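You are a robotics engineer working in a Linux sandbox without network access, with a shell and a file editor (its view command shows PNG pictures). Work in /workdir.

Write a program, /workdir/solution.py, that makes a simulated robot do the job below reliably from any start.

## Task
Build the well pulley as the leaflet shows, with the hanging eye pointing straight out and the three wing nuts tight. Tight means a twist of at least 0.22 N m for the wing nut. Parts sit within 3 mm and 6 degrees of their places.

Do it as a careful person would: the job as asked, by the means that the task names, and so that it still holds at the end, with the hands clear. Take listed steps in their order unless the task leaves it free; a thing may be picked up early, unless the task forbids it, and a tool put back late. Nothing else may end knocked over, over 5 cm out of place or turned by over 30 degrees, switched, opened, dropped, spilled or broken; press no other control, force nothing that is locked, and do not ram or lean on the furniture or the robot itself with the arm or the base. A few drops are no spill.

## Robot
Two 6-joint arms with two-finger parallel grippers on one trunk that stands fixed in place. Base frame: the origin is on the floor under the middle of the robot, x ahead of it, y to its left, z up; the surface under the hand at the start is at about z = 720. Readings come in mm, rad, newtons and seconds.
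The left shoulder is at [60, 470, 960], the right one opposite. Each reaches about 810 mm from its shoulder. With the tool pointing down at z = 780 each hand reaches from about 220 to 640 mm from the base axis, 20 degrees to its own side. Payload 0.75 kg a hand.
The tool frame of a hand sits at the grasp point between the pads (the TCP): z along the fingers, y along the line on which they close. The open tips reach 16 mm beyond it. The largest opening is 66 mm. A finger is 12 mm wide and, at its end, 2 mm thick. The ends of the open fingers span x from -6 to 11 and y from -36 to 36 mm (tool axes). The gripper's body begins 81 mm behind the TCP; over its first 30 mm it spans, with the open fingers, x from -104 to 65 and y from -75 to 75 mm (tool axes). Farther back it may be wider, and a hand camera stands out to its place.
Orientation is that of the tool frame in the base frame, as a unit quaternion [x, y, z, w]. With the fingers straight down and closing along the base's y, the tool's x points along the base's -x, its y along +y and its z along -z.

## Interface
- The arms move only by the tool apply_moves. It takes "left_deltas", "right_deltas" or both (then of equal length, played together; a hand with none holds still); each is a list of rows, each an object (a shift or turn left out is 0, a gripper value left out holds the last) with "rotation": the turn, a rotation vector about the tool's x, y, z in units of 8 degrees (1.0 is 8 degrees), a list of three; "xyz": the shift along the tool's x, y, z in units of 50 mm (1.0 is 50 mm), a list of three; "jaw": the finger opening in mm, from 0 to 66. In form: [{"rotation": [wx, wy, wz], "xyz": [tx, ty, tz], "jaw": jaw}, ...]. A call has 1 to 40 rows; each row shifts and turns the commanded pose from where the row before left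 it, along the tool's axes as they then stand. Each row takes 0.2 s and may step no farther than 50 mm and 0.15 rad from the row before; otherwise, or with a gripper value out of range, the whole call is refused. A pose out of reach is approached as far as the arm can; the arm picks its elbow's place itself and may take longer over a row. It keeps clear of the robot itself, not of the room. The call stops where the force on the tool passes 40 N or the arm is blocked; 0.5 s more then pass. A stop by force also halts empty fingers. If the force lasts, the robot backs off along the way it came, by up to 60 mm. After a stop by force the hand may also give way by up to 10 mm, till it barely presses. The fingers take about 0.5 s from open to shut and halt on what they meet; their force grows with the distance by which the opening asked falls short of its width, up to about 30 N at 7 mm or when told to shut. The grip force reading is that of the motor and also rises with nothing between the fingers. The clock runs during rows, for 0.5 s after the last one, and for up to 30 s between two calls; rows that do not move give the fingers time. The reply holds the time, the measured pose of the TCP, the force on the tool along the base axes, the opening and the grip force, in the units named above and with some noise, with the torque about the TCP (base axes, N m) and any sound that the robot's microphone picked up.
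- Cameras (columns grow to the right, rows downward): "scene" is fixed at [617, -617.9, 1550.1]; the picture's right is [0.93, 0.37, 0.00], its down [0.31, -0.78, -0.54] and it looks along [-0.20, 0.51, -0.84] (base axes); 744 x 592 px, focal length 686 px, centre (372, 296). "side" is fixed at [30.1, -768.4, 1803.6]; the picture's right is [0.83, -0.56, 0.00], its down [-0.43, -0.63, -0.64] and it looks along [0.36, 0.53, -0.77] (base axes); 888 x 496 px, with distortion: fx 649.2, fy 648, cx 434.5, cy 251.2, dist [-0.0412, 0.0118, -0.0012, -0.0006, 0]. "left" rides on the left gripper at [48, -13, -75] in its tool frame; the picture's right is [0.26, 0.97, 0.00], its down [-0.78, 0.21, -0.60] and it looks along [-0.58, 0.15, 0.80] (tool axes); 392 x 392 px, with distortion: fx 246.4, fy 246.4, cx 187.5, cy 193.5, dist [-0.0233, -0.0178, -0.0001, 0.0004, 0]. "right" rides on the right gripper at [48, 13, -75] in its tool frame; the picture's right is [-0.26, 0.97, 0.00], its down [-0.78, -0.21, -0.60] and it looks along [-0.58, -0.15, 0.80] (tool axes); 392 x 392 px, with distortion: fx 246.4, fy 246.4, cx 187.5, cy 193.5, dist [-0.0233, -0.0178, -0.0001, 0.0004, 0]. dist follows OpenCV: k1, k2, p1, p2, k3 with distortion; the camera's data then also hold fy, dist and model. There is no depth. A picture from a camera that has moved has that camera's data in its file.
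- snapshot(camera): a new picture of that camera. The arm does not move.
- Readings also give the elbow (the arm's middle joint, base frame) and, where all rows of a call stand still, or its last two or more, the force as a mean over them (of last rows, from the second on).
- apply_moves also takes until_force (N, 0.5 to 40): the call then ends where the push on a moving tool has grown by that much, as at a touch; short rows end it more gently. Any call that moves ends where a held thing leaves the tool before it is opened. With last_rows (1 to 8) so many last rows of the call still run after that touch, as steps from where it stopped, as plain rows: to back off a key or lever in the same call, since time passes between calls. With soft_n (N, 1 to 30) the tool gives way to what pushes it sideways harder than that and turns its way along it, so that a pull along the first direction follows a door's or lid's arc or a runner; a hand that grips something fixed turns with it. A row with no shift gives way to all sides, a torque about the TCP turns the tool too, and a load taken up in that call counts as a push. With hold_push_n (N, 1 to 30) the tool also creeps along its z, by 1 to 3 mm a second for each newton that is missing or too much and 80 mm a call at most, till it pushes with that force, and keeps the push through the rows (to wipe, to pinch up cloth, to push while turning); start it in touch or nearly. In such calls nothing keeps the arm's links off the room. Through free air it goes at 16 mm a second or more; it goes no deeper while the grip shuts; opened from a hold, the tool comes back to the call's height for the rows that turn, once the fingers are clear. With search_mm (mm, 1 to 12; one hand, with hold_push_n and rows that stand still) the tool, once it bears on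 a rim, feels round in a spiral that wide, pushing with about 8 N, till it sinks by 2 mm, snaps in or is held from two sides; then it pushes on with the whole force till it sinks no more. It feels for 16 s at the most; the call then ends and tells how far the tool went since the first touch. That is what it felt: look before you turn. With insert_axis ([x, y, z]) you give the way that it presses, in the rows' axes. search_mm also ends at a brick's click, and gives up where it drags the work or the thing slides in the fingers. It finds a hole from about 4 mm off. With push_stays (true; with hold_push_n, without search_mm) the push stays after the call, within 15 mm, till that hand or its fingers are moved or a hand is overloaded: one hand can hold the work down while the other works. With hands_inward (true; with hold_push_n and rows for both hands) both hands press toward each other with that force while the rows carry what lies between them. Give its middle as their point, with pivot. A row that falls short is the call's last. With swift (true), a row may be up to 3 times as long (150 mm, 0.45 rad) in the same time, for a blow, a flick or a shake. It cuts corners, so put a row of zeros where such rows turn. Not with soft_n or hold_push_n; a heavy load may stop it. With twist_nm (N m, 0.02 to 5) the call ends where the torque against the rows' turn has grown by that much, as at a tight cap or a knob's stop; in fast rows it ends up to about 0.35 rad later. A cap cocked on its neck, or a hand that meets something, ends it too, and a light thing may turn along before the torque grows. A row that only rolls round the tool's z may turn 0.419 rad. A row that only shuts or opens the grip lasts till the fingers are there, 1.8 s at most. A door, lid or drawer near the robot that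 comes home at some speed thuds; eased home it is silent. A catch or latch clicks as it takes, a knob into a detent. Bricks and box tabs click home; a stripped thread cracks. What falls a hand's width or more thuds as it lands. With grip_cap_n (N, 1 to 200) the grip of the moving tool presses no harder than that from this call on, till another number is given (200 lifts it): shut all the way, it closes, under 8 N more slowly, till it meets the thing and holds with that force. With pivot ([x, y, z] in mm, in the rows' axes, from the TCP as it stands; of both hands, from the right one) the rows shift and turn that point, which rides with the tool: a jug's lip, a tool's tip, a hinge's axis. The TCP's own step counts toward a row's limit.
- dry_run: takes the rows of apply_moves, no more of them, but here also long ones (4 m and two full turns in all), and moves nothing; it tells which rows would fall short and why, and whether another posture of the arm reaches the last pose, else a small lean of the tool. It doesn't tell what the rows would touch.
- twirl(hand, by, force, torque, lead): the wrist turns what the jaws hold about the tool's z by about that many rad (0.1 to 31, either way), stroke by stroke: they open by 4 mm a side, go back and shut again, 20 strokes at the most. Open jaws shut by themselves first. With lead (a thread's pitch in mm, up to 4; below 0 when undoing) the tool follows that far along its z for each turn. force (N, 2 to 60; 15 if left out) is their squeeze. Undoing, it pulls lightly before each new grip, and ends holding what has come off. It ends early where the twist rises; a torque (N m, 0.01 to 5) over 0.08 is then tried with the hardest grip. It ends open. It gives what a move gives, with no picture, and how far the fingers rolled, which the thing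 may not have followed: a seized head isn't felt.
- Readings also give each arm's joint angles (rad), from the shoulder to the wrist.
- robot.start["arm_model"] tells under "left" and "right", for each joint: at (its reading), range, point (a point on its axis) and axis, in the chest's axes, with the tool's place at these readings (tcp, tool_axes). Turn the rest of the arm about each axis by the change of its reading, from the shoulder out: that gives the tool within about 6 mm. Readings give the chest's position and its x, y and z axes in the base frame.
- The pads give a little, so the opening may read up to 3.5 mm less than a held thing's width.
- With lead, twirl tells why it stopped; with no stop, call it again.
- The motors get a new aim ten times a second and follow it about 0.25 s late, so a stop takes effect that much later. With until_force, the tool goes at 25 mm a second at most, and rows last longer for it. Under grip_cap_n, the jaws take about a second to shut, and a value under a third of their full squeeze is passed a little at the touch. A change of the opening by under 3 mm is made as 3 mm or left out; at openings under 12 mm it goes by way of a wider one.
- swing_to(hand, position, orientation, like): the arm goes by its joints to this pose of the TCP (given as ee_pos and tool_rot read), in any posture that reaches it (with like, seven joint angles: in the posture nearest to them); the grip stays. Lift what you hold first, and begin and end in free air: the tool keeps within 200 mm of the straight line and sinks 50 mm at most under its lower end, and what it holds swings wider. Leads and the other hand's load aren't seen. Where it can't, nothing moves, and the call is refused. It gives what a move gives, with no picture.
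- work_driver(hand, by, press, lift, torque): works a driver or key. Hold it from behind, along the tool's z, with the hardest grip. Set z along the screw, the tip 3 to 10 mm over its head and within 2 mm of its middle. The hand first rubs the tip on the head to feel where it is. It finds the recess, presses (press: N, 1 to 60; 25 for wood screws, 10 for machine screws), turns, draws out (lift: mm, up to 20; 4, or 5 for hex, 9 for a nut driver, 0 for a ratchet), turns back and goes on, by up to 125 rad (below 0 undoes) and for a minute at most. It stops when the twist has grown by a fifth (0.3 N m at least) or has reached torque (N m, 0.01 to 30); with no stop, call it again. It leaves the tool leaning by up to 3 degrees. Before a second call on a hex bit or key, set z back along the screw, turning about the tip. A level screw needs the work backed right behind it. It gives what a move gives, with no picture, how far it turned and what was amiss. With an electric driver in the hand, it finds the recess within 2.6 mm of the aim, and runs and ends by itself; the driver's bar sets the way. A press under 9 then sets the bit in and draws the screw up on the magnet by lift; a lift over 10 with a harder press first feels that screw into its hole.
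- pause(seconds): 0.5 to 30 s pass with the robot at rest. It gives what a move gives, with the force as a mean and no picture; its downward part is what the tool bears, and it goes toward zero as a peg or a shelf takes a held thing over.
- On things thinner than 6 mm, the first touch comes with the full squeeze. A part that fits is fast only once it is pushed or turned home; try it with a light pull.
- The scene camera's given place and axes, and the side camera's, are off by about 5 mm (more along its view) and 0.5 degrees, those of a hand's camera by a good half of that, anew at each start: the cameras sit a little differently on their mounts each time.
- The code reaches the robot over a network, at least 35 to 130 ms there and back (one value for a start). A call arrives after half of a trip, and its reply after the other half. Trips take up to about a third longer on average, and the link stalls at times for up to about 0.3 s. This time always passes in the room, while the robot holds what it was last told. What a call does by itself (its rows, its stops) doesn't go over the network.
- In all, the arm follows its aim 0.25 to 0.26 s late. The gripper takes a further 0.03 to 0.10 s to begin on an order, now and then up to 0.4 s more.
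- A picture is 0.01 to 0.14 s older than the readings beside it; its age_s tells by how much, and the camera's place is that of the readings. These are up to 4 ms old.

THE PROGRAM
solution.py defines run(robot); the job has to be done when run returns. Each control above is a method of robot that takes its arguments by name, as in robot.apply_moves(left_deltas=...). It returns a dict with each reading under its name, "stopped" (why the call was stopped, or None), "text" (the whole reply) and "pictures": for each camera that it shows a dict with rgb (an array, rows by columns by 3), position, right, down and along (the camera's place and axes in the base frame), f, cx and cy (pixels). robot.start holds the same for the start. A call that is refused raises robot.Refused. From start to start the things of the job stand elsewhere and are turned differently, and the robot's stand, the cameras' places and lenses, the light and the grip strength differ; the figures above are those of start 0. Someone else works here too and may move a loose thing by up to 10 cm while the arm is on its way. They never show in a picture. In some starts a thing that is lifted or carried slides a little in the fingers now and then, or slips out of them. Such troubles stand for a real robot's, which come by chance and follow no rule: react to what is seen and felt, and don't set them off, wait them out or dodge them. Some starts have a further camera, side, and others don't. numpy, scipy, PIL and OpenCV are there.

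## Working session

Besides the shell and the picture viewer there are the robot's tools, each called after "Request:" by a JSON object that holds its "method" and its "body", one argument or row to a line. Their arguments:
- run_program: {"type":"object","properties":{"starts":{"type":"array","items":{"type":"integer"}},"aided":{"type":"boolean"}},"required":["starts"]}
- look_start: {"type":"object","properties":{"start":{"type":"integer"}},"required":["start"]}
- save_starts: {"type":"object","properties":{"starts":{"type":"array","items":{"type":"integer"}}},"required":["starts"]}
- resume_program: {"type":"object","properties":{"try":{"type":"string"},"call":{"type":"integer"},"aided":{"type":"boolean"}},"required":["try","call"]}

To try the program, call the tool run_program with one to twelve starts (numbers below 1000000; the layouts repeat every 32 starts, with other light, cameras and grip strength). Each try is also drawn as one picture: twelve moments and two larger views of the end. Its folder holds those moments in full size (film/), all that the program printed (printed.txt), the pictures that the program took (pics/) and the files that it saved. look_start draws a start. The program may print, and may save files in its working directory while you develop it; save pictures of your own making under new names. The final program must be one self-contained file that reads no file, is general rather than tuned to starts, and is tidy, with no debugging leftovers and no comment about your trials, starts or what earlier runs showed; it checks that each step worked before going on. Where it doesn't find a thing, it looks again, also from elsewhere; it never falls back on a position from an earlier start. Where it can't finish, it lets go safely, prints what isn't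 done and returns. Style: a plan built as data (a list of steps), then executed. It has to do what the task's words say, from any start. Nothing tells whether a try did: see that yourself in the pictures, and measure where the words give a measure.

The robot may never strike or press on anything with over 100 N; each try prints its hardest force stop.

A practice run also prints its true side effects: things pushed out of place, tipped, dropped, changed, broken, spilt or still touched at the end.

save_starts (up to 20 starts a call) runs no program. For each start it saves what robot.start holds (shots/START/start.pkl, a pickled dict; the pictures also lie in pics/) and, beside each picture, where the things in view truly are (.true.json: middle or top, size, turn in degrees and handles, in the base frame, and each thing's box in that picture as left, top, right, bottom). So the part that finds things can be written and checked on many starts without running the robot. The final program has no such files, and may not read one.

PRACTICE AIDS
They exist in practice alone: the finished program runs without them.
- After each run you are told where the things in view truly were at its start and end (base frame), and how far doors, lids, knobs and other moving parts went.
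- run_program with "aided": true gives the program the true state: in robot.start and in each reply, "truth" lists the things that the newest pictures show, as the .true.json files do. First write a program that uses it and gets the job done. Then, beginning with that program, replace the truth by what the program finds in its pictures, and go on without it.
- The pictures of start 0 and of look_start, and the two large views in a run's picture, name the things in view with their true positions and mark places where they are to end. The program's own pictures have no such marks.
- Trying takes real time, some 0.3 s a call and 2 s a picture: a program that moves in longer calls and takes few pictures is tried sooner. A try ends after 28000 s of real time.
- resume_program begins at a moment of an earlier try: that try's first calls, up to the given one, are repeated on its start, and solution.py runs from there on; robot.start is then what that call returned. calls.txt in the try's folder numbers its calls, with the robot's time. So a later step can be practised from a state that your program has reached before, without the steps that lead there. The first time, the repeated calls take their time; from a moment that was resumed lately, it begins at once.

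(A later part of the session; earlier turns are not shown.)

View /workdir/tmp/a.png

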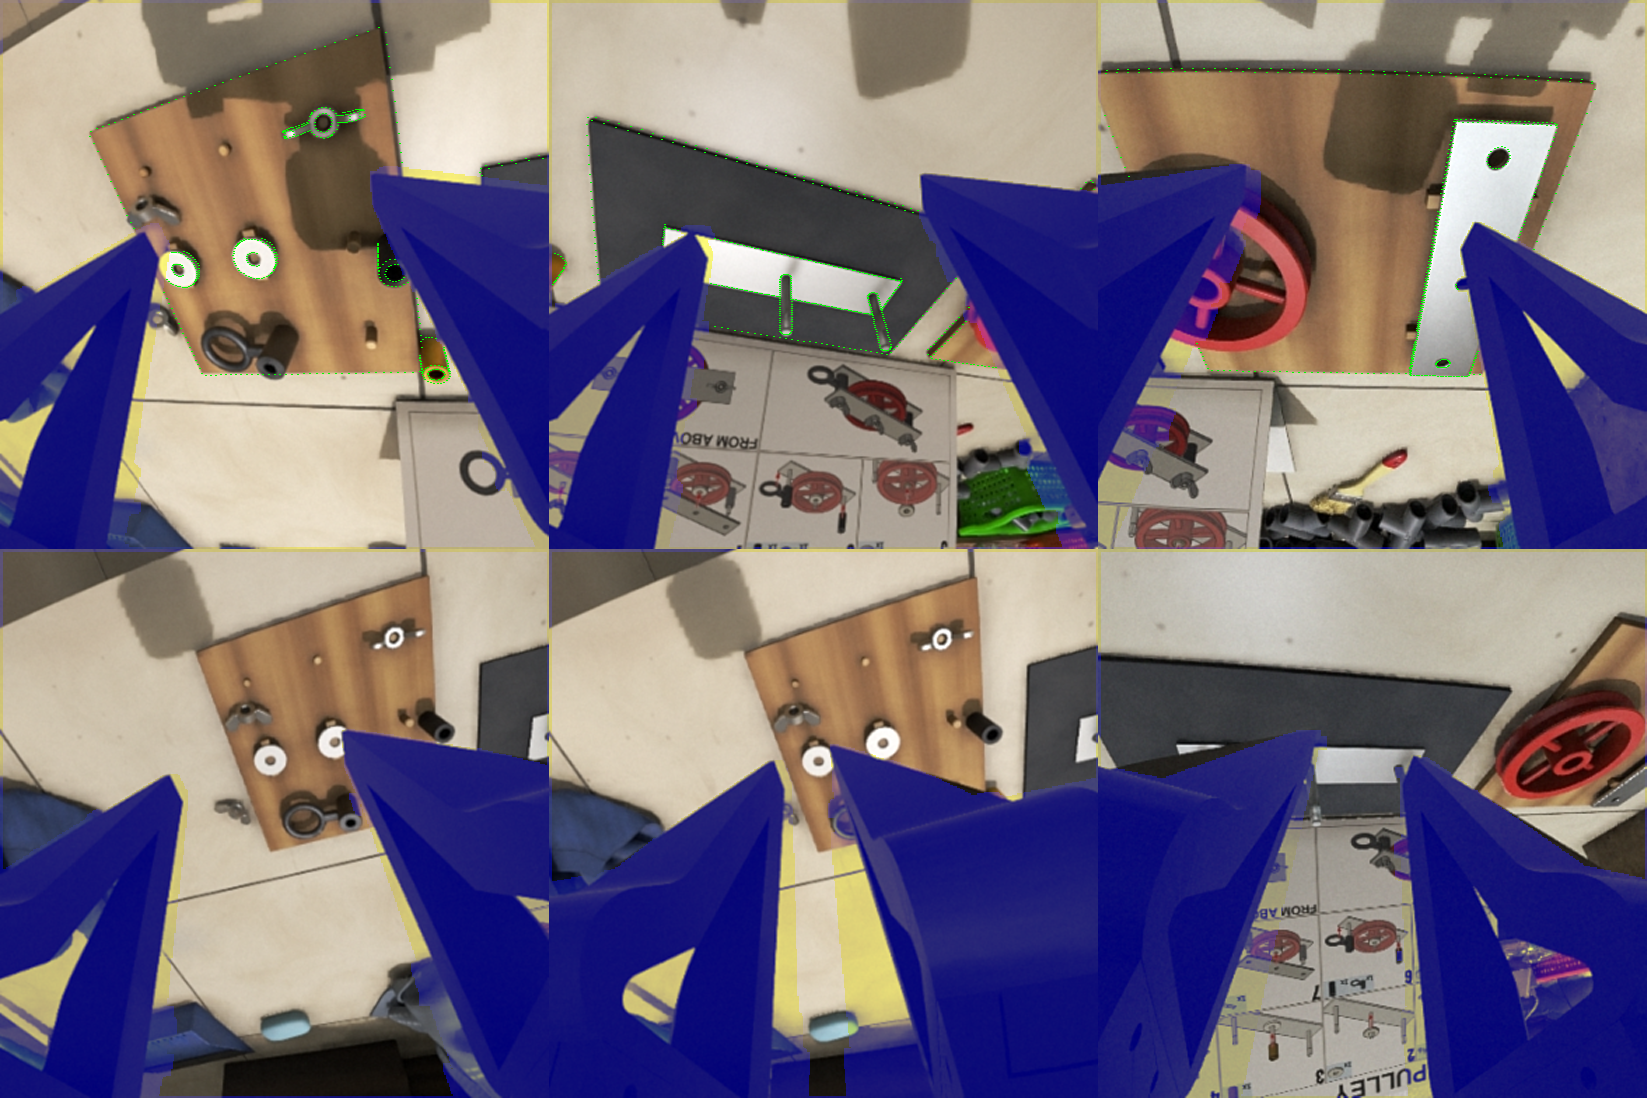

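```bash
cd /workdir; ls; ls src dev tmp runs; wc -l src/*.py dev/*.py
```

```text
dev
pics
runs
shots
solution.py
src
start0
tmp
truth_all.txt
dev:
an1.py
build.py
cal1.py
fit0.py
kin.py
lib.py
ortho0.py
t1.py
vis0.py

runs:
003_start3
004_start3
005_start3
005_start36
006_start21
006_start3
006_start4
007_start21

src:
p1_geometry.py
p2_arm.py
p3_vision.py

tmp:
a.png
cal21.pkl
cal3.pkl
cal4.pkl
core.py
leaf.png
m0.png
m1.png
m2.png
m3.png
m4.png
t1_21.pkl
truths.py
  286 src/p1_geometry.py
  113 src/p2_arm.py
  344 src/p3_vision.py
   15 dev/an1.py
    7 dev/build.py
   38 dev/cal1.py
   78 dev/fit0.py
   30 dev/kin.py
   31 dev/lib.py
   26 dev/ortho0.py
   21 dev/t1.py
   92 dev/vis0.py
 1081 total
```

```bash
cd /workdir; cat src/p1_geometry.py src/p2_arm.py
```

```text
"""Builds the well pulley with two arms.

The hand cameras fit the outlines of known shapes. One Kalman filter holds the places of all things and the
errors of both arms, so that every picture also calibrates the arm that took it. Lengths are in mm, angles in rad.
"""
import os

os.environ.setdefault("OPENBLAS_NUM_THREADS", "1")

from dataclasses import dataclass

import cv2
import numpy as np
from scipy.spatial import ConvexHull, cKDTree

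cv2.setNumThreads(1)

# ---------------------------------------------------------------------------------------------------- geometry

DEG = np.pi / 180
X, Y, Z = np.eye(3)
TABLE = 720.0
norm = np.linalg.norm


def vec(*values):
    return np.array(values, float)


def unit(v):
    return v / np.maximum(norm(v, axis=-1, keepdims=True), 1e-12)


def cross(a, b):
    return a[..., [1, 2, 0]] * b[..., [2, 0, 1]] - a[..., [2, 0, 1]] * b[..., [1, 2, 0]]


def skew(v):
    return np.array([[0, -v[2], v[1]], [v[2], 0, -v[0]], [-v[1], v[0], 0]])


def rot(v):
    """The rotation matrix of a rotation vector."""
    return cv2.Rodrigues(np.array(v, float))[0]


def rotvec(R):
    """The rotation vector of a rotation matrix."""
    w = vec(R[2, 1] - R[1, 2], R[0, 2] - R[2, 0], R[1, 0] - R[0, 1]) / 2
    sine, cosine = norm(w), (np.trace(R) - 1) / 2
    if sine < 1e-4:
        return w if cosine > 0 else cv2.Rodrigues(R)[0].ravel()
    return w * np.arctan2(sine, cosine) / sine


def wrap(angle, period=2 * np.pi):
    return (angle + period / 2) % period - period / 2


def heading(v):
    return np.arctan2(v[1], v[0])


def level(angle):
    return vec(np.cos(angle), np.sin(angle), 0)


def between(a, b):
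    return np.arctan2(norm(cross(a, b)), a @ b)


def swing(a, b):
    """The shortest rotation that takes direction a to direction b."""
    axis = cross(a, b)
    if norm(axis) < 1e-9:
        axis = cross(a, X if abs(a[0]) < 0.9 else Y)
    return rot(unit(axis) * between(a, b))


def quaternion_matrix(quat):
    x, y, z, w = unit(vec(*quat))
    return np.eye(3) + 2 * w * skew((x, y, z)) + 2 * skew((x, y, z)) @ skew((x, y, z))


@dataclass(frozen=True)
class Pose:
    p: np.ndarray
    R: np.ndarray

    def __matmul__(self, other):
        return Pose(self.p + self.R @ other.p, self.R @ other.R)

    def inv(self):
        return Pose(-self.R.T @ self.p, self.R.T)

    def out(self, points):
        """Points of this frame in the outer frame."""
        return points @ self.R.T + self.p

    def into(self, points):
        return (points - self.p) @ self.R

    def shifted(self, by):
        return Pose(self.p + by, self.R)

    def turned(self, R, about=None):
        about = self.p if about is None else about
        return Pose(about + R @ (self.p - about), R @ self.R)

    def nudged(self, twist):
        return Pose(self.p + twist[:3], rot(twist[3:]) @ self.R)

    def toward(self, other, share):
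        return Pose(self.p + (other.p - self.p) * share, rot(rotvec(other.R @ self.R.T) * share) @ self.R)

    @property
    def axis(self):
        return self.R[:, 2]

    @property
    def yaw(self):
        return heading(self.R[:, 0])

    @property
    def tilt(self):
        return between(self.axis, Z)


def flat(p, yaw=0.0):
    return Pose(vec(*p), rot(Z * yaw))


def box(size, centre):
    return vec(*centre) + np.array([(i, j, k) for i in (-1, 1) for j in (-1, 1) for k in (-1, 1)]) * vec(*size) / 2


def lathe(profile, at=(0, 0), sides=24):
    """The corners of a solid of revolution with this (radius, height) profile."""
    a = np.arange(sides) * 2 * np.pi / sides
    grow = 2 / (1 + np.cos(np.pi / sides))
    return np.vstack([np.c_[at[0] + grow * r * np.cos(a), at[1] + grow * r * np.sin(a), np.full(sides, z)]
                      for r, z in profile])


def rod(a, b, radius, sides=8):
    a, b = vec(*a), vec(*b)
    return Pose(a, swing(Z, unit(b - a))).out(lathe([(radius, 0), (radius, norm(b - a))], sides=sides))


def circle(centre, radius, step=1.5):
    """Points and tangents along a level circle."""
    a = np.linspace(0, 2 * np.pi, max(14, int(2 * np.pi * radius / step)), endpoint=False)
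    return (vec(*centre) + radius * np.c_[np.cos(a), np.sin(a), 0 * a], np.c_[-np.sin(a), np.cos(a), 0 * a])


def line(a, b, step=1.5):
    a, b = vec(*a), vec(*b)
    n = max(1, int(norm(b - a) / step))
    return a + np.outer((np.arange(n) + 0.5) / n, b - a), np.tile(unit(b - a), (n, 1))


class Shape:
    """A rigid shape: convex solids, round holes (centre, radius, facing) and round wires (curve, radius).

    `fillers` are further solids that hide and collide but have no outline of their own; `hollows` are solids
    that have an outline but hide nothing.
    """

    def __init__(self, solids, holes=(), wires=(), fillers=(), hollows=(), step=1.5):
        self.corners = np.vstack([*solids, *fillers, *hollows])
        self.centre = (self.corners.max(0) + self.corners.min(0)) / 2
        self.radius = norm(self.corners - self.centre, axis=1).max()
        self.solids = [*solids, *fillers]
        planes = [np.unique(ConvexHull(solid).equations.round(4), axis=0) for solid in self.solids]
        self.planes = np.vstack(planes)
        self.first_plane = np.cumsum([0] + [len(p) for p in planes[:-1]])
        rows = [row for solid in (*solids, *hollows) for row in self._edges(solid, step)]
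        for centre, radius, facing in holes:
            points, tangents = circle(centre, radius, min(step, 1.5))
            rows += [(p, t, Z * facing, Z * 0, 2 * np.pi * radius / len(points)) for p, t in zip(points, tangents)]
        self.points, self.tangents, self.face_a, self.face_b, self.lengths = map(np.array, zip(*rows))
        self.rim = ~self.face_b.any(1)
        self.crease = (self.face_a * self.face_b).sum(1) < 0.6
        self.wires = wires

    @staticmethod
    def _edges(solid, step):
        hull = ConvexHull(solid)
        for i, triangle in enumerate(hull.simplices):
            for k, j in enumerate(hull.neighbors[i]):
                a, b = hull.equations[i, :3], hull.equations[j, :3]
                if j > i and a @ b < 0.99999:
                    ends = solid[np.delete(triangle, k)]
                    points, tangents = line(*ends, step)
                    yield from ((p, t, a, b, norm(ends[1] - ends[0]) / len(points)) for p, t in zip(points, tangents))

    def distance(self, points):
        """About how far points lie outside the shape; below zero inside."""
        heights = points @ self.planes[:, :3].T + self.planes[:, 3]
        return np.maximum.reduceat(heights, self.first_plane, axis=1).min(1)

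    def hides(self, points, eye, grow=-0.15):
        """Which points the shape hides from an eye."""
        hidden = np.zeros(len(points), bool)
        way = eye - points
        along = np.clip(((self.centre - points) * way).sum(1) / (way * way).sum(1), 0, 1)
        near = norm(points + way * along[:, None] - self.centre, axis=1) < self.radius + max(grow, 0)
        if near.any():
            heights = points[near] @ self.planes[:, :3].T + self.planes[:, 3] - grow
            slopes = way[near] @ self.planes[:, :3].T
            meets = -heights / np.where(slopes == 0, 1e-9, slopes)
            enters = np.maximum.reduceat(np.where(slopes < 0, meets, 0), self.first_plane, axis=1)
            leaves = np.minimum.reduceat(np.where(slopes >= 0, meets, 1), self.first_plane, axis=1)
            hidden[near] = (np.maximum(enters, 0) < np.minimum(leaves, 1)).any(1)
        return hidden

    def outline(self, eye):
        """The edges that an eye sees: points, tangents, outward directions (zero on creases) and lengths."""
        sight = eye - self.points
        a, b = (sight * self.face_a).sum(1) > 0, (sight * self.face_b).sum(1) > 0
        i = np.flatnonzero(np.where(self.rim, a, (a != b) | (a & self.crease)))
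        outward = (self.face_a[i] + self.face_b[i]) * ((a != b) & ~self.rim)[i, None]
        parts = [(self.points[i], self.tangents[i], outward, self.lengths[i])]
        for (points, tangents), radius in self.wires:
            side = unit(cross(tangents, eye - points))
            lengths = np.full(len(points), norm(points[1] - points[0]))
            parts += [(points + s * radius * side, tangents, s * side, lengths) for s in (-1, 1)]
        parts = [np.concatenate(column) for column in zip(*parts)]
        seen = ~self.hides(parts[0], eye, -0.4 if self.wires else -0.15)
        return [column[seen] for column in parts]


# ------------------------------------------------------------------------------------------------------- the kit

PITCH = 75.0          # from stud to stud
STUD_TOP = 55.0       # heights over the foot of the studded strap
PLATE = 4.0
EYE_REACH = 44.0      # from the axis of the eye's tube to the middle of its ring
WING = [(6.0, 1.5), (8.5, 1.5), (16.5, 7.0), (20.0, 14.0), (18.0, 19.0), (13.5, 20.0), (10.0, 17.0), (6.0, 9.0)]


def tube(radius, length, bore):
    return Shape([lathe([(radius, 0), (radius, length)])], [((0, 0, length), bore, 1), ((0, 0, 0), bore, -1)])


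def ring_of_rods(centre, radius, thickness, count):
    corners = [vec(*centre) + radius * level(a) for a in np.linspace(0, 2 * np.pi, count + 1)]
    return [rod(a, b, thickness, 6) for a, b in zip(corners, corners[1:])]


def wheel_shape():
    ends = np.linspace(0, 2 * np.pi, 17)
    rim = [np.array([r * level(a) + Z * z for r in (44.9, 56) for a in pair for z in (0, 26)])
           for pair in zip(ends, ends[1:])]
    spokes = [(level(a) * 16 + Z * 13, level(a) * 43 + Z * 13) for a in np.arange(4) * np.pi / 2]
    holes = [((0, 0, z), r, facing) for z, facing in ((26, 1), (0, -1)) for r in (8.8, 44)]
    return Shape([lathe([(14.5, 0), (14.5, 26)])], holes, [(line(a, b, 3), 3.5) for a, b in spokes],
                 rim + [rod(a, b, 3.3, 6) for a, b in spokes], [lathe([(56, 0), (56, 26)], sides=48)], step=3)


def peg(x, y, radius, top):
    return lathe([(radius, 9), (radius, top)], (x, y), 10)


SHAPES = {
    "mat": Shape([box((270, 160, 5), (0, 0, 2.5))], step=6),
    "parts board": Shape([box((180, 210, 9), (0, 0, 4.5))], step=5, fillers=[
        *(peg(x, -72, 3, 15) for x in (-58, 0, 58)), peg(-58, -5, 3.2, 25), peg(-58, 65, 3.2, 25), peg(0, 65, 3.2, 25),
        *(solid for x in (0, 58) for solid in (box((9, 36, 8), (x, -5, 13)), peg(x, -5, 3.2, 20.5)))]),
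    "wheel board": Shape([box((220, 210, 9), (0, 0, 4.5))], step=5, fillers=[
        peg(45, 0, 5, 19), *(box((56, 8, 8), (-70, y, 13)) for y in (-50, 50))]),
    "studded strap": Shape([box((180, 44, PLATE), (0, 0, PLATE / 2))] + [
        lathe([(4, PLATE), (4, STUD_TOP - 1), (3.2, STUD_TOP)], (x, 0), 16) for x in (-PITCH, 0, PITCH)], step=2),
    "drilled strap": Shape([box((180, 44, PLATE), (0, 0, PLATE / 2))], [
        ((x, 0, z), 5, facing) for x in (-PITCH, 0, PITCH) for z, facing in ((PLATE, 1), (0, -1))], step=2),
    "washer": tube(14, 4, 4.8),
    "bush": tube(8, 27, 4.8),
    "sleeve": tube(8, 35, 4.8),
    "wheel": wheel_shape(),
    "eye": Shape([lathe([(10, 0), (10, 35)])], [((0, 0, 35), 5, 1), ((0, 0, 0), 5, -1)],
                 [(circle((EYE_REACH, 0, 17.5), 20.3, 2.5), 3.7), (line((11, 0, 17.5), (20, 0, 17.5), 2), 4)],
                 ring_of_rods((EYE_REACH, 0, 17.5), 20.3, 3.3, 12) + [rod((9, 0, 17.5), (22, 0, 17.5), 3.7)]),
    "nut": Shape([lathe([(8, 0), (7.2, 10)])] + [
        np.array([(s * x, y, z) for x, z in WING for y in (-1.6, 1.6)]) for s in (-1, 1)],
        [((0, 0, 10), 4.3, 1), ((0, 0, 0), 4.3, -1)]),
}


# ------------------------------------------------------------------------------------------------------ the arms

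DOWN = np.diag([-1.0, 1.0, -1.0])


def hand_axes(yaw, tilt=0.0, lean=0.0):
    """Fingers down with the camera looking along yaw; tilt lifts the tips that way, lean lifts them to the left."""
    return rot(Z * yaw) @ rot(-Y * tilt) @ rot(X * lean) @ DOWN


def finger_solids(side):
    """One finger of the shut gripper in tool axes."""
    blade = [(-1.5, 0, 16), (6, 0, 16), (-1.5, 2, 16), (6, 2, 16), (-17, 0, -52), (22, 0, -52),
             (-17, 22, -52), (22, 22, -52)]
    root = box((42, 34, 38), (3, 17, -62))
    return [np.array(blade, float) * (1, side, 1), root * (1, side, 1)]


FINGERS = {side: Shape(finger_solids(side)) for side in (-1, 1)}


class Arm:
    """The geometry of one arm. Joints: waist, shoulder, elbow, forearm roll, wrist pitch, wrist roll."""

    LOW = vec(-2.6, -0.9, 0.26, -2.9, 0.25, -2.98)
    HIGH = vec(2.6, 1.39, 2.7, 2.9, 2.12, 2.98)
    # How far each error of the arm is expected to lie from zero.
    SPREAD = np.r_[vec(0.8, 0.5, 0.6, 2.2, 1.5, 3.0) * DEG,      # joint offsets
                   vec(0.3, 0.3, 0.3) * DEG,                      # sag of shoulder, elbow and wrist
                   1.5, 1.5, 1.0, vec(0.15, 0.15) * DEG,          # place and lean of the base
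                   1.0, 1.0,                                      # lengths of the links
                   vec(0.4, 0.4, 0.4), vec(0.1, 0.1, 0.1) * DEG,  # what is left, which changes as the arm moves
                   vec(2, 2, 2), vec(0.3, 0.3, 0.3) * DEG]        # the camera on its mount
    REST, MOUNT = slice(16, 22), slice(22, 28)

    def __init__(self, start, name):
        model = start["arm_model"][name]
        points = np.array(model["point"])
        self.name = name
        self.shoulder = vec(*start["chest position"]) + points[1] @ np.array(start["chest axes"])
        self.upper, self.fore = norm(points[3] - points[1]), norm(points[5] - points[3])
        self.palm = norm(model["tcp"] - points[5])
        self.mount = self.read(start).inv() @ camera_pose(start["pictures"][name])
        self.errors = np.zeros(len(self.SPREAD))

    def read(self, reply):
        return Pose(vec(*reply[f"{self.name}_ee_pos"]), quaternion_matrix(reply[f"{self.name}_tool_rot"]))

    def chain(self, q):
        """The tool's pose, and a point on and the direction of each joint's axis."""
        waist = rot(Z * q[0])
        upper, fore = waist @ rot(Y * q[1]), waist @ rot(Y * (q[1] + q[2]))
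        pitched = fore @ rot(Z * q[3]) @ rot(Y * q[4])
        elbow = self.shoulder + self.upper * upper[:, 2]
        wrist = elbow + self.fore * fore[:, 2]
        tool = Pose(wrist + self.palm * pitched[:, 2], pitched @ rot(Z * q[5]))
        return (tool, np.array([self.shoulder, self.shoulder, elbow, wrist, wrist, wrist]),
                np.array([Z, waist[:, 1], waist[:, 1], fore[:, 2], pitched[:, 1], pitched[:, 2]]))

    def forward(self, q):
        return self.chain(q)[0]

    def inverse(self, tool):
        """The joints that the readings would show at this pose; out of reach, the elbow comes out straight."""
        d = tool.p - self.palm * tool.axis - self.shoulder
        cosine = (d @ d - self.upper ** 2 - self.fore ** 2) / (2 * self.upper * self.fore)
        elbow = np.arccos(np.clip(cosine, -1, 1))
        shoulder = (np.arctan2(np.hypot(d[0], d[1]), d[2])
                    - np.arctan2(self.fore * np.sin(elbow), self.upper + self.fore * np.cos(elbow)))
        W = (rot(Z * heading(d)) @ rot(Y * (shoulder + elbow))).T @ tool.R
        return vec(heading(d), shoulder, elbow, np.arctan2(W[1, 2], W[0, 2]), np.arccos(np.clip(W[2, 2], -1, 1)),
                   np.arctan2(W[2, 1], -W[2, 0]))

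    @staticmethod
    def load(q):
        """Gravity's torque on shoulder, elbow and wrist, as shares of the greatest."""
        wrist = np.sin(q[1] + q[2]) * np.cos(q[4]) + np.cos(q[1] + q[2]) * np.sin(q[4]) * np.cos(q[3])
        elbow = 0.8 * np.sin(q[1] + q[2]) + 0.2 * wrist
        return vec(0.6 * np.sin(q[1]) + 0.4 * elbow, elbow, wrist)

    def offsets(self, q):
        offsets = self.errors[:6].copy()
        offsets[[1, 2, 4]] += self.errors[6:9] * self.load(q)
        return offsets

    def true(self, q, twists=False):
        """Where the tool truly is at these readings; with twists, also how that changes with each error."""
        tool, points, axes = self.chain(q + self.offsets(q))
        joints = np.vstack([cross(axes, tool.p - points).T, axes.T])
        small = np.zeros((6, 13))
        small[:3, :3] = np.eye(3)
        small[:, 3:5] = np.vstack([-skew(tool.p - self.shoulder), np.eye(3)])[:, :2]
        small[:3, 5], small[:3, 6] = unit(points[2] - points[1]), axes[3]
        small[:, 7:] = np.eye(6)
        tool = tool.nudged(small @ self.errors[9:22])
        return (tool, np.hstack([joints, joints[:, [1, 2, 4]] * self.load(q), small])) if twists else tool

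    def true_mount(self):
        return self.mount.nudged(self.errors[self.MOUNT])

    def solve(self, tool):
        """The readings at which the tool truly has this pose."""
        aim = tool
        for _ in range(3):
            q = self.inverse(aim)
            q = q - self.offsets(q)
            aim = tool @ self.true(q).inv() @ aim if q[2] > 0.1 else aim
        return q

    def reaches(self, q):
        return bool(np.all(q >= self.LOW) and np.all(q <= self.HIGH))
```

```bash
cd /workdir; cat src/p3_vision.py; cat dev/build.py dev/lib.py dev/t1.py
```

```text
# ------------------------------------------------------------------------------------------------------ pictures

BINS = 8


def camera_pose(picture):
    u, _, v = np.linalg.svd(np.array([picture["right"], picture["down"], picture["along"]], float).T)
    return Pose(vec(*picture["position"]), u @ v)


def sample(image, pixels, how=cv2.INTER_LINEAR):
    """The image's values at a rows x columns x 2 array of pixel positions; zero outside."""
    return cv2.remap(image, pixels.astype(np.float32), None, how)


class View:
    """A picture, with the state of the arms when it was taken."""

    def __init__(self, name, picture, joints, jaws):
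        self.name, self.joints, self.jaws = name, joints, jaws
        self.pose = camera_pose(picture)
        self.f = vec(picture["f"], picture.get("fy", picture["f"]))
        self.middle = vec(picture["cx"], picture["cy"]) - 0.5
        self.dist = vec(*picture.get("dist", np.zeros(5)))
        self.rgb = np.asarray(picture["rgb"])[..., :3]
        smooth = cv2.GaussianBlur(self.rgb.astype(np.float32), (0, 0), 0.8)
        logs = np.log(smooth + 14)
        # Lightness, warmth and redness; the last two hardly change in a shadow.
        self.colour = np.dstack([np.sqrt(smooth.mean(2) + 12) / 8, 1.2 * (logs[..., 0] - logs[..., 2]),
                                 1.2 * (logs[..., 0] - logs[..., 1])])
        self.free = np.zeros(self.rgb.shape[:2], np.uint8)
        self.free[2:-2, 2:-2] = 1
        self._ridges = None

    def pixels(self, points):
        local = self.pose.into(points)
        xy = local[..., :2] / np.maximum(local[..., 2:], 1e-2)
        r2 = np.minimum((xy * xy).sum(-1, keepdims=True), 1.6)
        k1, k2, p1, p2, k3 = self.dist
        slant = 2 * (xy @ vec(p2, p1))[..., None]
        return self.f * (xy * (1 + r2 * (k1 + r2 * (k2 + r2 * k3)) + slant) + r2 * vec(p2, p1)) + self.middle

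    def gradients(self, points):
        """How column and row change with the place of each point: n x 2 x 3."""
        local = self.pose.into(points)
        g = np.zeros((len(points), 2, 3))
        g[:, 0, 0] = g[:, 1, 1] = 1
        g[:, :, 2] = -local[:, :2] / local[:, 2:]
        return (g * self.f[:, None] / local[:, 2, None, None]) @ self.pose.R.T

    def shows(self, points):
        """Which points lie in the picture, and not behind the hand's own fingers."""
        u = np.rint(np.clip(self.pixels(points), 0, vec(*self.free.shape[::-1]) - 1)).astype(int)
        return (self.free[u[..., 1], u[..., 0]] > 0) & (self.pose.into(points)[..., 2] > 20)

    def ridges(self):
        """How strong an edge of each direction is at each pixel, from 0 to 1."""
        if self._ridges is None:
            gx, gy = (cv2.Sobel(self.colour, -1, *order, scale=1 / 8) for order in ((1, 0), (0, 1)))
            xx, xy, yy = (gx * gx).sum(2), (gx * gy).sum(2), (gy * gy).sum(2)
            total = xx + yy + 1e-9
            strength = np.clip((np.sqrt(total) - 0.012) / 0.05, 0, 1)
            self._ridges = np.array([
                strength * ((xx * c * c + 2 * xy * c * s + yy * s * s) / total) ** 3
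                for c, s, _ in map(level, np.arange(BINS) * np.pi / BINS)], np.float32)
        return self._ridges

    def edge_support(self, pixels, normals):
        """The strength of an edge with each normal at pixel positions (... x n x 2)."""
        height, width = self.free.shape
        bins = np.rint(np.arctan2(normals[:, 1], normals[:, 0]) * BINS / np.pi).astype(int) % BINS
        column = np.clip(pixels[..., 0] + 0.5, 0, width - 1).astype(int)
        row = np.clip(pixels[..., 1] + 0.5, 0, height - 1).astype(int)
        return self.ridges()[bins, row, column]

    def nearest_edges(self, pixels, normals, reach):
        """How far along each normal the nearest clear edge lies, how clear it is, and its step in lightness."""
        steps = np.arange(-reach - 1, reach + 1.01, 0.5)
        grid = pixels[:, None] + steps[:, None] * normals[:, None]
        sideways = (normals[:, ::-1] * (-1, 1))[:, None]
        profile = sum(sample(self.colour, grid + k * sideways) for k in (-1, 0, 1)) / 3
        slopes = profile[:, 2:] - profile[:, :-2]
        size, steps = norm(slopes, axis=2), steps[1:-1]
        inner = size[:, 1:-1]
        peaks = (inner > size[:, 2:]) & (inner >= size[:, :-2]) & (sample(self.free, grid[:, 2:-2], 0) > 0)
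        scores = peaks * np.sqrt(np.minimum(inner, 0.15)) * np.exp(-0.5 * (steps[1:-1] / (0.8 * reach)) ** 2)
        i, j = np.arange(len(pixels)), scores.argmax(1) + 1
        before, at, after = size[i, j - 1], size[i, j], size[i, j + 1]
        offsets = steps[j] + np.clip(0.25 * (before - after) / np.minimum(before - 2 * at + after, -1e-9), -0.5, 0.5)
        return offsets, np.clip((at - 0.015) / 0.05, 0, 1) * (scores.max(1) > 0), slopes[i, j, 0]


@dataclass
class Edges:
    """The outline of one thing in one picture."""
    points: np.ndarray
    pixels: np.ndarray
    normals: np.ndarray
    gradients: np.ndarray
    outer: np.ndarray
    weights: np.ndarray


def edges_in(view, shape, pose, hiders=()):
    """The edges of a shape that a view should show; hiders are (shape, pose) pairs that may be in the way."""
    points, tangents, outward, lengths = shape.outline(pose.into(view.pose.p))
    points = pose.out(points)
    keep = view.shows(points)
    for other, where in hiders:
        if keep.any():
            keep[keep] = ~other.hides(where.into(points[keep]), where.into(view.pose.p), 0.6)
    points = points[keep]
    gradients = view.gradients(points)
    along = np.einsum("nij,nj->ni", gradients, tangents[keep] @ pose.R.T)
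    normals = unit(along)[:, ::-1] * (-1, 1)
    side = np.einsum("ni,nij,nj->n", normals, gradients, outward[keep] @ pose.R.T)
    normals[side < 0] *= -1
    return Edges(points, view.pixels(points), normals, gradients, side != 0, norm(along, axis=1) * lengths[keep])


# --------------------------------------------------------------------------------------------------- the tracker

class Thing:
    """Something in the room. The pose of a held thing is kept in its holder's tool axes."""

    def __init__(self, kind, slot):
        self.kind, self.shape, self.slot = kind, SHAPES[kind], slot
        self.pose = None
        self.holder = None
        self.support = 0.0     # the share of its outline that the last pictures bore out
        self.shown = 0.0       # the length of that outline in pixels


def twist_about_origin(centre):
    """Turns a shift and a turn about a centre into the same motion about the origin."""
    return np.block([[np.eye(3), skew(centre)], [np.zeros((3, 3)), np.eye(3)]])


class Tracker:
    """An iterated Kalman filter over the errors of the arms and the poses of the things."""

    CORRELATION = 25.0     # edge pixels that count as one measurement
    EDGE_NOISE = 0.4

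    def __init__(self, arms, kinds):
        self.arms = arms
        width = len(Arm.SPREAD)
        self.arm_slots = {name: slice(i * width, (i + 1) * width) for i, name in enumerate(arms)}
        # Blur makes light areas look larger, by an amount of each camera's own.
        self.glow_slots = {name: 2 * width + i for i, name in enumerate(arms)}
        self.glow = dict.fromkeys(arms, 0.0)
        first = 2 * width + 2
        self.things = [Thing(kind, slice(first + 6 * i, first + 6 * i + 6)) for i, kind in enumerate(kinds)]
        self.cov = np.diag(np.r_[Arm.SPREAD, Arm.SPREAD, 0.4, 0.4, np.ones(6 * len(kinds))] ** 2)

    def known(self):
        return [thing for thing in self.things if thing.pose is not None]

    def pose_of(self, thing, joints):
        return thing.pose if thing.holder is None else self.arms[thing.holder].true(joints[thing.holder]) @ thing.pose

    def put(self, thing, pose, spread, holder=None):
        """Starts a thing's estimate afresh; spread holds the doubts in its three shifts and three turns."""
        thing.pose, thing.holder = pose, holder
        self.cov[thing.slot, :] = self.cov[:, thing.slot] = 0
        self.cov[thing.slot, thing.slot] = np.diag(vec(*spread) ** 2)

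    def doubt(self, thing, spread):
        self.cov[thing.slot, thing.slot] += np.diag(vec(*spread) ** 2)

    def arm_moved(self, name, travel):
        """What was learnt about the arm's error at one place fades with the way that it has gone (mm)."""
        keep = np.exp(-travel / 80)
        first = self.arm_slots[name].start
        rest = slice(first + Arm.REST.start, first + Arm.REST.stop)
        self.arms[name].errors[Arm.REST] *= keep
        self.cov[rest, :] *= keep
        self.cov[:, rest] *= keep
        self.cov[rest, rest] += np.diag(Arm.SPREAD[Arm.REST] ** 2) * (1 - keep * keep)

    def _tool_twists(self, name, q):
        tool, columns = self.arms[name].true(q, twists=True)
        twists = np.zeros((6, len(self.cov)))
        first = self.arm_slots[name].start
        twists[:, first:first + columns.shape[1]] = twist_about_origin(tool.p) @ columns
        return tool, twists

    def aim(self, view):
        """Puts a hand's view where its camera truly is; returns how that changes with the filter's state."""
        tool, twists = self._tool_twists(view.name, view.joints[view.name])
        view.pose = tool @ self.arms[view.name].true_mount()
        last = self.arm_slots[view.name].stop
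        twists[:, last - 6:last] = twist_about_origin(view.pose.p) @ np.kron(np.eye(2), tool.R)
        return twists

    def _thing_twists(self, thing, joints):
        if thing.holder is None:
            pose, axes, twists = thing.pose, np.eye(3), np.zeros((6, len(self.cov)))
        else:
            tool, twists = self._tool_twists(thing.holder, joints[thing.holder])
            pose, axes = tool @ thing.pose, tool.R
        twists[:, thing.slot] = twist_about_origin(pose.out(thing.shape.centre)) @ np.kron(np.eye(2), axes)
        return pose, twists

    def _apply(self, change):
        for name, arm in self.arms.items():
            arm.errors += change[self.arm_slots[name]]
            self.glow[name] += change[self.glow_slots[name]]
        for thing in self.known():
            twist = change[thing.slot]
            thing.pose = thing.pose.turned(rot(twist[3:]), thing.pose.out(thing.shape.centre)).shifted(twist[:3])

    def fingers(self, name, view):
        tool = self.arms[name].true(view.joints[name])
        return [(shape, tool.shifted(tool.R[:, 1] * side * view.jaws[name] / 2)) for side, shape in FINGERS.items()]

    def mask_fingers(self, view):
        self.aim(view)
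        covered = np.zeros_like(view.free)
        for shape, pose in self.fingers(view.name, view):
            for solid in shape.solids:
                points = np.linspace(solid[:, None], solid[None], 9).reshape(-1, 3)
                points = pose.out(points)
                points = points[view.pose.into(points)[:, 2] > 4]
                if len(points):
                    outline = cv2.convexHull(np.clip(view.pixels(points), -3000, 3000).astype(np.int32))
                    cv2.fillConvexPoly(covered, outline, 1)
        dark = cv2.morphologyEx((view.colour[..., 0] < 1.05).astype(np.uint8), cv2.MORPH_OPEN, np.ones((3, 3)))
        covered |= cv2.dilate(covered, np.ones((11, 11))) & dark
        view.free &= 1 - cv2.dilate(covered, np.ones((5, 5)))

    def hiders(self, view, but=None):
        pairs = [(thing.shape, self.pose_of(thing, view.joints)) for thing in self.known() if thing is not but]
        return pairs + [pair for name in self.arms if name != view.name for pair in self.fingers(name, view)]

    def _outlines(self, views, things):
        """For each view and thing: the edges, and how they move with the filter's state."""
        found = []
        for view in views:
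            camera = self.aim(view)
            hiders = self.hiders(view)
            own = {id(thing): i for i, thing in enumerate(self.known())}
            for thing in things:
                pose, twists = self._thing_twists(thing, view.joints)
                centre = view.pose.into(pose.out(thing.shape.centre))
                if norm(centre) - thing.shape.radius > 380 or centre[2] + thing.shape.radius < 0.6 * norm(centre):
                    continue
                others = [pair for i, pair in enumerate(hiders) if i != own[id(thing)]]
                edges = edges_in(view, thing.shape, pose, others)
                if edges.weights.sum() > 25:
                    found.append((view, thing, edges, twists - camera))
        return found

    @staticmethod
    def _pixel_twists(edges):
        """How each edge point moves in the picture with a motion about the origin: n x 2 x 6."""
        return np.concatenate([edges.gradients, cross(edges.points[:, None], edges.gradients)], axis=2)

    def _search(self, outlines):
        """The change of state that lays the outlines best on edges, along the three most doubtful directions."""
        values, vectors = np.linalg.eigh(self.cov)
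        root = vectors * np.sqrt(np.maximum(values, 0))
        picked = [np.arange(len(edges.points))[::1 + len(edges.points) // 90] for _, _, edges, _ in outlines]
        moves = [self._pixel_twists(edges)[i] @ (twists @ root) for (_, _, edges, twists), i in zip(outlines, picked)]
        across = np.vstack([np.einsum("ni,nik->nk", edges.normals[i], move)
                            for (_, _, edges, _), i, move in zip(outlines, picked, moves)])
        _, sizes, directions = np.linalg.svd(across / np.sqrt(len(across)), full_matrices=False)
        if sizes[0] < 0.9:
            return np.zeros(len(root)), sizes[0]
        counts = np.clip(np.ceil(sizes[:3] * 2.8 / 1.2), 0, (16, 14, 6)).astype(int)
        grid = np.stack(np.meshgrid(*[np.linspace(-2.8, 2.8, 2 * n + 1) * (n > 0) for n in counts]), -1).reshape(-1, 3)
        grid = grid[norm(grid, axis=1) < 3.3]
        scores = np.zeros(len(grid))
        for (view, _, edges, _), i, move in zip(outlines, picked, moves):
            pixels = edges.pixels[i] + np.einsum("nik,gk->gni", move @ directions[:3].T, grid)
            scores += view.edge_support(pixels, edges.normals[i]).mean(1) * np.sqrt(edges.weights.sum())
        best = grid[np.argmax(scores * np.exp(-0.01 * (grid ** 2).sum(1)))]
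        return root @ (best @ directions[:3]), sizes[0]

    def _measure(self, outlines, reach):
        """The measured offsets of the outlines' points, with their weights and how they depend on the state."""
        rows = []
        for view, thing, edges, twists in outlines:
            offsets, clarity, lighter = view.nearest_edges(edges.pixels, edges.normals, reach)
            weights = edges.weights / self.CORRELATION / self.EDGE_NOISE ** 2
            pairs = cKDTree(edges.pixels).query_pairs(3.5, output_type="ndarray")
            apart = np.abs(((edges.pixels[pairs[:, 0]] - edges.pixels[pairs[:, 1]]) * edges.normals[pairs[:, 0]]).sum(1))
            weights[np.unique(pairs[apart > 1.2])] *= 0.25
            glow = -np.clip(lighter / 0.12, -1, 1)
            columns = np.c_[np.einsum("ni,nik->nk", edges.normals, self._pixel_twists(edges)), glow]
            states = np.vstack([twists, np.eye(1, len(self.cov), self.glow_slots[view.name])])
            rows.append((thing, offsets - glow * self.glow[view.name], clarity, weights, columns, states, edges))
        return rows

    def update(self, views, things=None):
        """Fits things (all known ones, unless named) to pictures. One that the pictures don't bear out is left."""
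        things = self.known() if things is None else list(things)
        for thing in things:
            thing.support = thing.shown = 0.0
        while things:
            saved = ([arm.errors.copy() for arm in self.arms.values()], dict(self.glow),
                     [thing.pose for thing in self.things])
            cov = self._fit(views, things)
            doubted = [thing for thing in things if thing.shown > 0 and thing.support < 0.3]
            if not doubted:
                self.cov = cov
                break
            for arm, errors in zip(self.arms.values(), saved[0]):
                arm.errors = errors
            self.glow = saved[1]
            for thing, pose in zip(self.things, saved[2]):
                thing.pose = pose
            things = [thing for thing in things if thing not in doubted]
        for view in views:
            self.aim(view)

    def _fit(self, views, things):
        outlines = self._outlines(views, things)
        if not outlines:
            return self.cov
        total, doubt = self._search(outlines)
        self._apply(total)
        for reach in [8, 6] * bool(doubt > 6) + [5, 4] * bool(doubt > 2) + [3, 2, 2]:
            rows = self._measure(self._outlines(views, things), reach)
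            change = np.zeros(len(total))
            for _ in range(4):
                information, pull = np.zeros_like(self.cov), np.zeros(len(total))
                for _, offsets, clarity, weights, columns, states, _ in rows:
                    misfit = (offsets - columns @ (states @ change)) / (0.4 * reach)
                    weighted = columns.T * (weights * clarity / (1 + misfit ** 2) ** 2 * (2 / reach) ** 2)
                    information += states.T @ (weighted @ columns) @ states
                    pull += states.T @ (weighted @ offsets)
                cov = np.linalg.solve(np.eye(len(total)) + self.cov @ information, self.cov)
                change = cov @ (pull + information @ total) - total
            self._apply(change)
            total = total + change
        for thing in things:
            fits = [(edges.weights, clarity * (np.abs(offsets - columns @ (states @ change)) < 1.2))
                    for owner, offsets, clarity, _, columns, states, edges in rows if owner is thing]
            thing.shown = sum(lengths.sum() for lengths, _ in fits)
            thing.support = sum(lengths @ good for lengths, good in fits) / max(thing.shown, 1)
        return (cov + cov.T) / 2
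import glob,sys
def source(upto='p9'):
    return ''.join(open(f).read() for f in sorted(glob.glob('/workdir/src/p*.py')) if f.split('/')[-1][:2]<=upto)
if __name__=='__main__':
    s=source(sys.argv[1] if len(sys.argv)>1 else 'p9')
    for f in sys.argv[2:]: s+='\n\n'+open(f).read()
    open('/workdir/solution.py','w').write(s)
import sys,pickle,time,glob
sys.path.insert(0,'/workdir/dev')
import build
open('/workdir/tmp/core.py','w').write(build.source())
sys.path.insert(0,'/workdir/tmp')
from core import *
np.set_printoptions(precision=2,suppress=True,linewidth=200)
KIND={'rubber work mat':('mat',2),'small parts board':('parts board',12),'wheel board':('wheel board',9),'studded strap':('studded strap',28),'drilled strap':('drilled strap',2),'nylon washer':('washer',2),'brass bush':('bush',13),'spacer sleeve':('sleeve',18),'pulley wheel':('wheel',13),'hanging eye':('eye',0),'wing nut':('nut',10)}
def overlay(v,pairs,z=2,roi=None,mask=False):
    im=cv2.resize(v.rgb,None,fx=z,fy=z,interpolation=cv2.INTER_CUBIC)
    if mask: im[cv2.resize(v.free,im.shape[1::-1],interpolation=0)==0,2]=120
    for i,(sh,p) in enumerate(pairs):
        e=edges_in(v,sh,p,[x for j,x in enumerate(pairs) if j!=i])
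        for x,y in np.rint((e.pixels+.5)*z-.5).astype(int): im[y:y+1+(z>2),x:x+2]=(0,255,0)
    if roi is not None:
        c,h=roi;u=np.clip(np.rint(v.pixels(np.array(c,float))*z).astype(int),h,np.array(im.shape[1::-1])-h);im=im[u[1]-h:u[1]+h,u[0]-h:u[0]+h]
    return im
def tile(ims,n,f='/workdir/tmp/a.png'):
    h=max(i.shape[0] for i in ims);w=max(i.shape[1] for i in ims)
    W=np.zeros((h*((len(ims)+n-1)//n),w*n,3),np.uint8)
    for i,im in enumerate(ims): W[i//n*h:i//n*h+im.shape[0],i%n*w:i%n*w+im.shape[1]]=im
    cv2.imwrite(f,W[...,::-1])
def oldlog(f):
    L=pickle.load(open(f,'rb'));st=L[0][1];last=st;arms={h:Arm(st,h) for h in('left','right')};V=[]
    for k,r,c in L[1:]:
        if k!='snap': last=r;continue
        for h,p in r['pictures'].items():
            if h not in arms: continue
            J={n:a.inverse(a.read(last)) for n,a in arms.items()};J[h]=arms[h].inverse(camera_pose(p)@arms[h].mount.inv())
            V.append((h,p,J,{n:last[n+'_grip_width'] for n in arms}))
    return st,arms,V
from lib import *
s=int(sys.argv[1])
st,arms,V=oldlog(f'../runs/006_start{s}/log.pkl')
T=[t for t in st['truth'] if t['name'] in KIND and t['tilt']==0]
tr=Tracker(arms,[KIND[t['name']][0] for t in T])
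for th,t in zip(tr.things,T):
    p=vec(*t['centre'])-Z*KIND[t['name']][1];p[2]=t['foot_top_z'][0]
    tr.put(th,flat(p,t['yaw']*DEG),(1,1,.1,.001,.001,.01))
VV=[]
for i,a in enumerate(V[:72]):
    t0=time.time();v=View(*a);tr.mask_fingers(v);p0=v.pose;tr.update([v]);v._ridges=None
    if i%36<4 or i%9==0: print(i,'%.2fs'%(time.time()-t0),v.pose.p-p0.p,rotvec(v.pose.R@p0.R.T)/DEG,' '.join(f'{t.kind[:7]}:{t.support:.2f}' for t in tr.things if t.shown))
    VV.append((v,[(t.shape,t.pose) for t in tr.things]))
for n,a in arms.items(): print(n,a.errors[:9]/DEG,a.errors[9:12],a.errors[22:25],a.errors[25:]/DEG,tr.glow[n])
for t in tr.things: print(t.kind,t.pose.p,round(t.pose.yaw/DEG,2),end='; ')
for v,_ in VV: del v.colour
ex=[]
for a in V[72:]:
    v=View(*a);tr.mask_fingers(v);ex.append(v)
pickle.dump((tr,VV,ex),open(f'/workdir/tmp/t1_{s}.pkl','wb'))
tile([overlay(*VV[i],z=1.4,mask=True) for i in (1,23,37)]+[overlay(ex[i],[],z=1.4,mask=True) for i in (1,7,4)],3)
```

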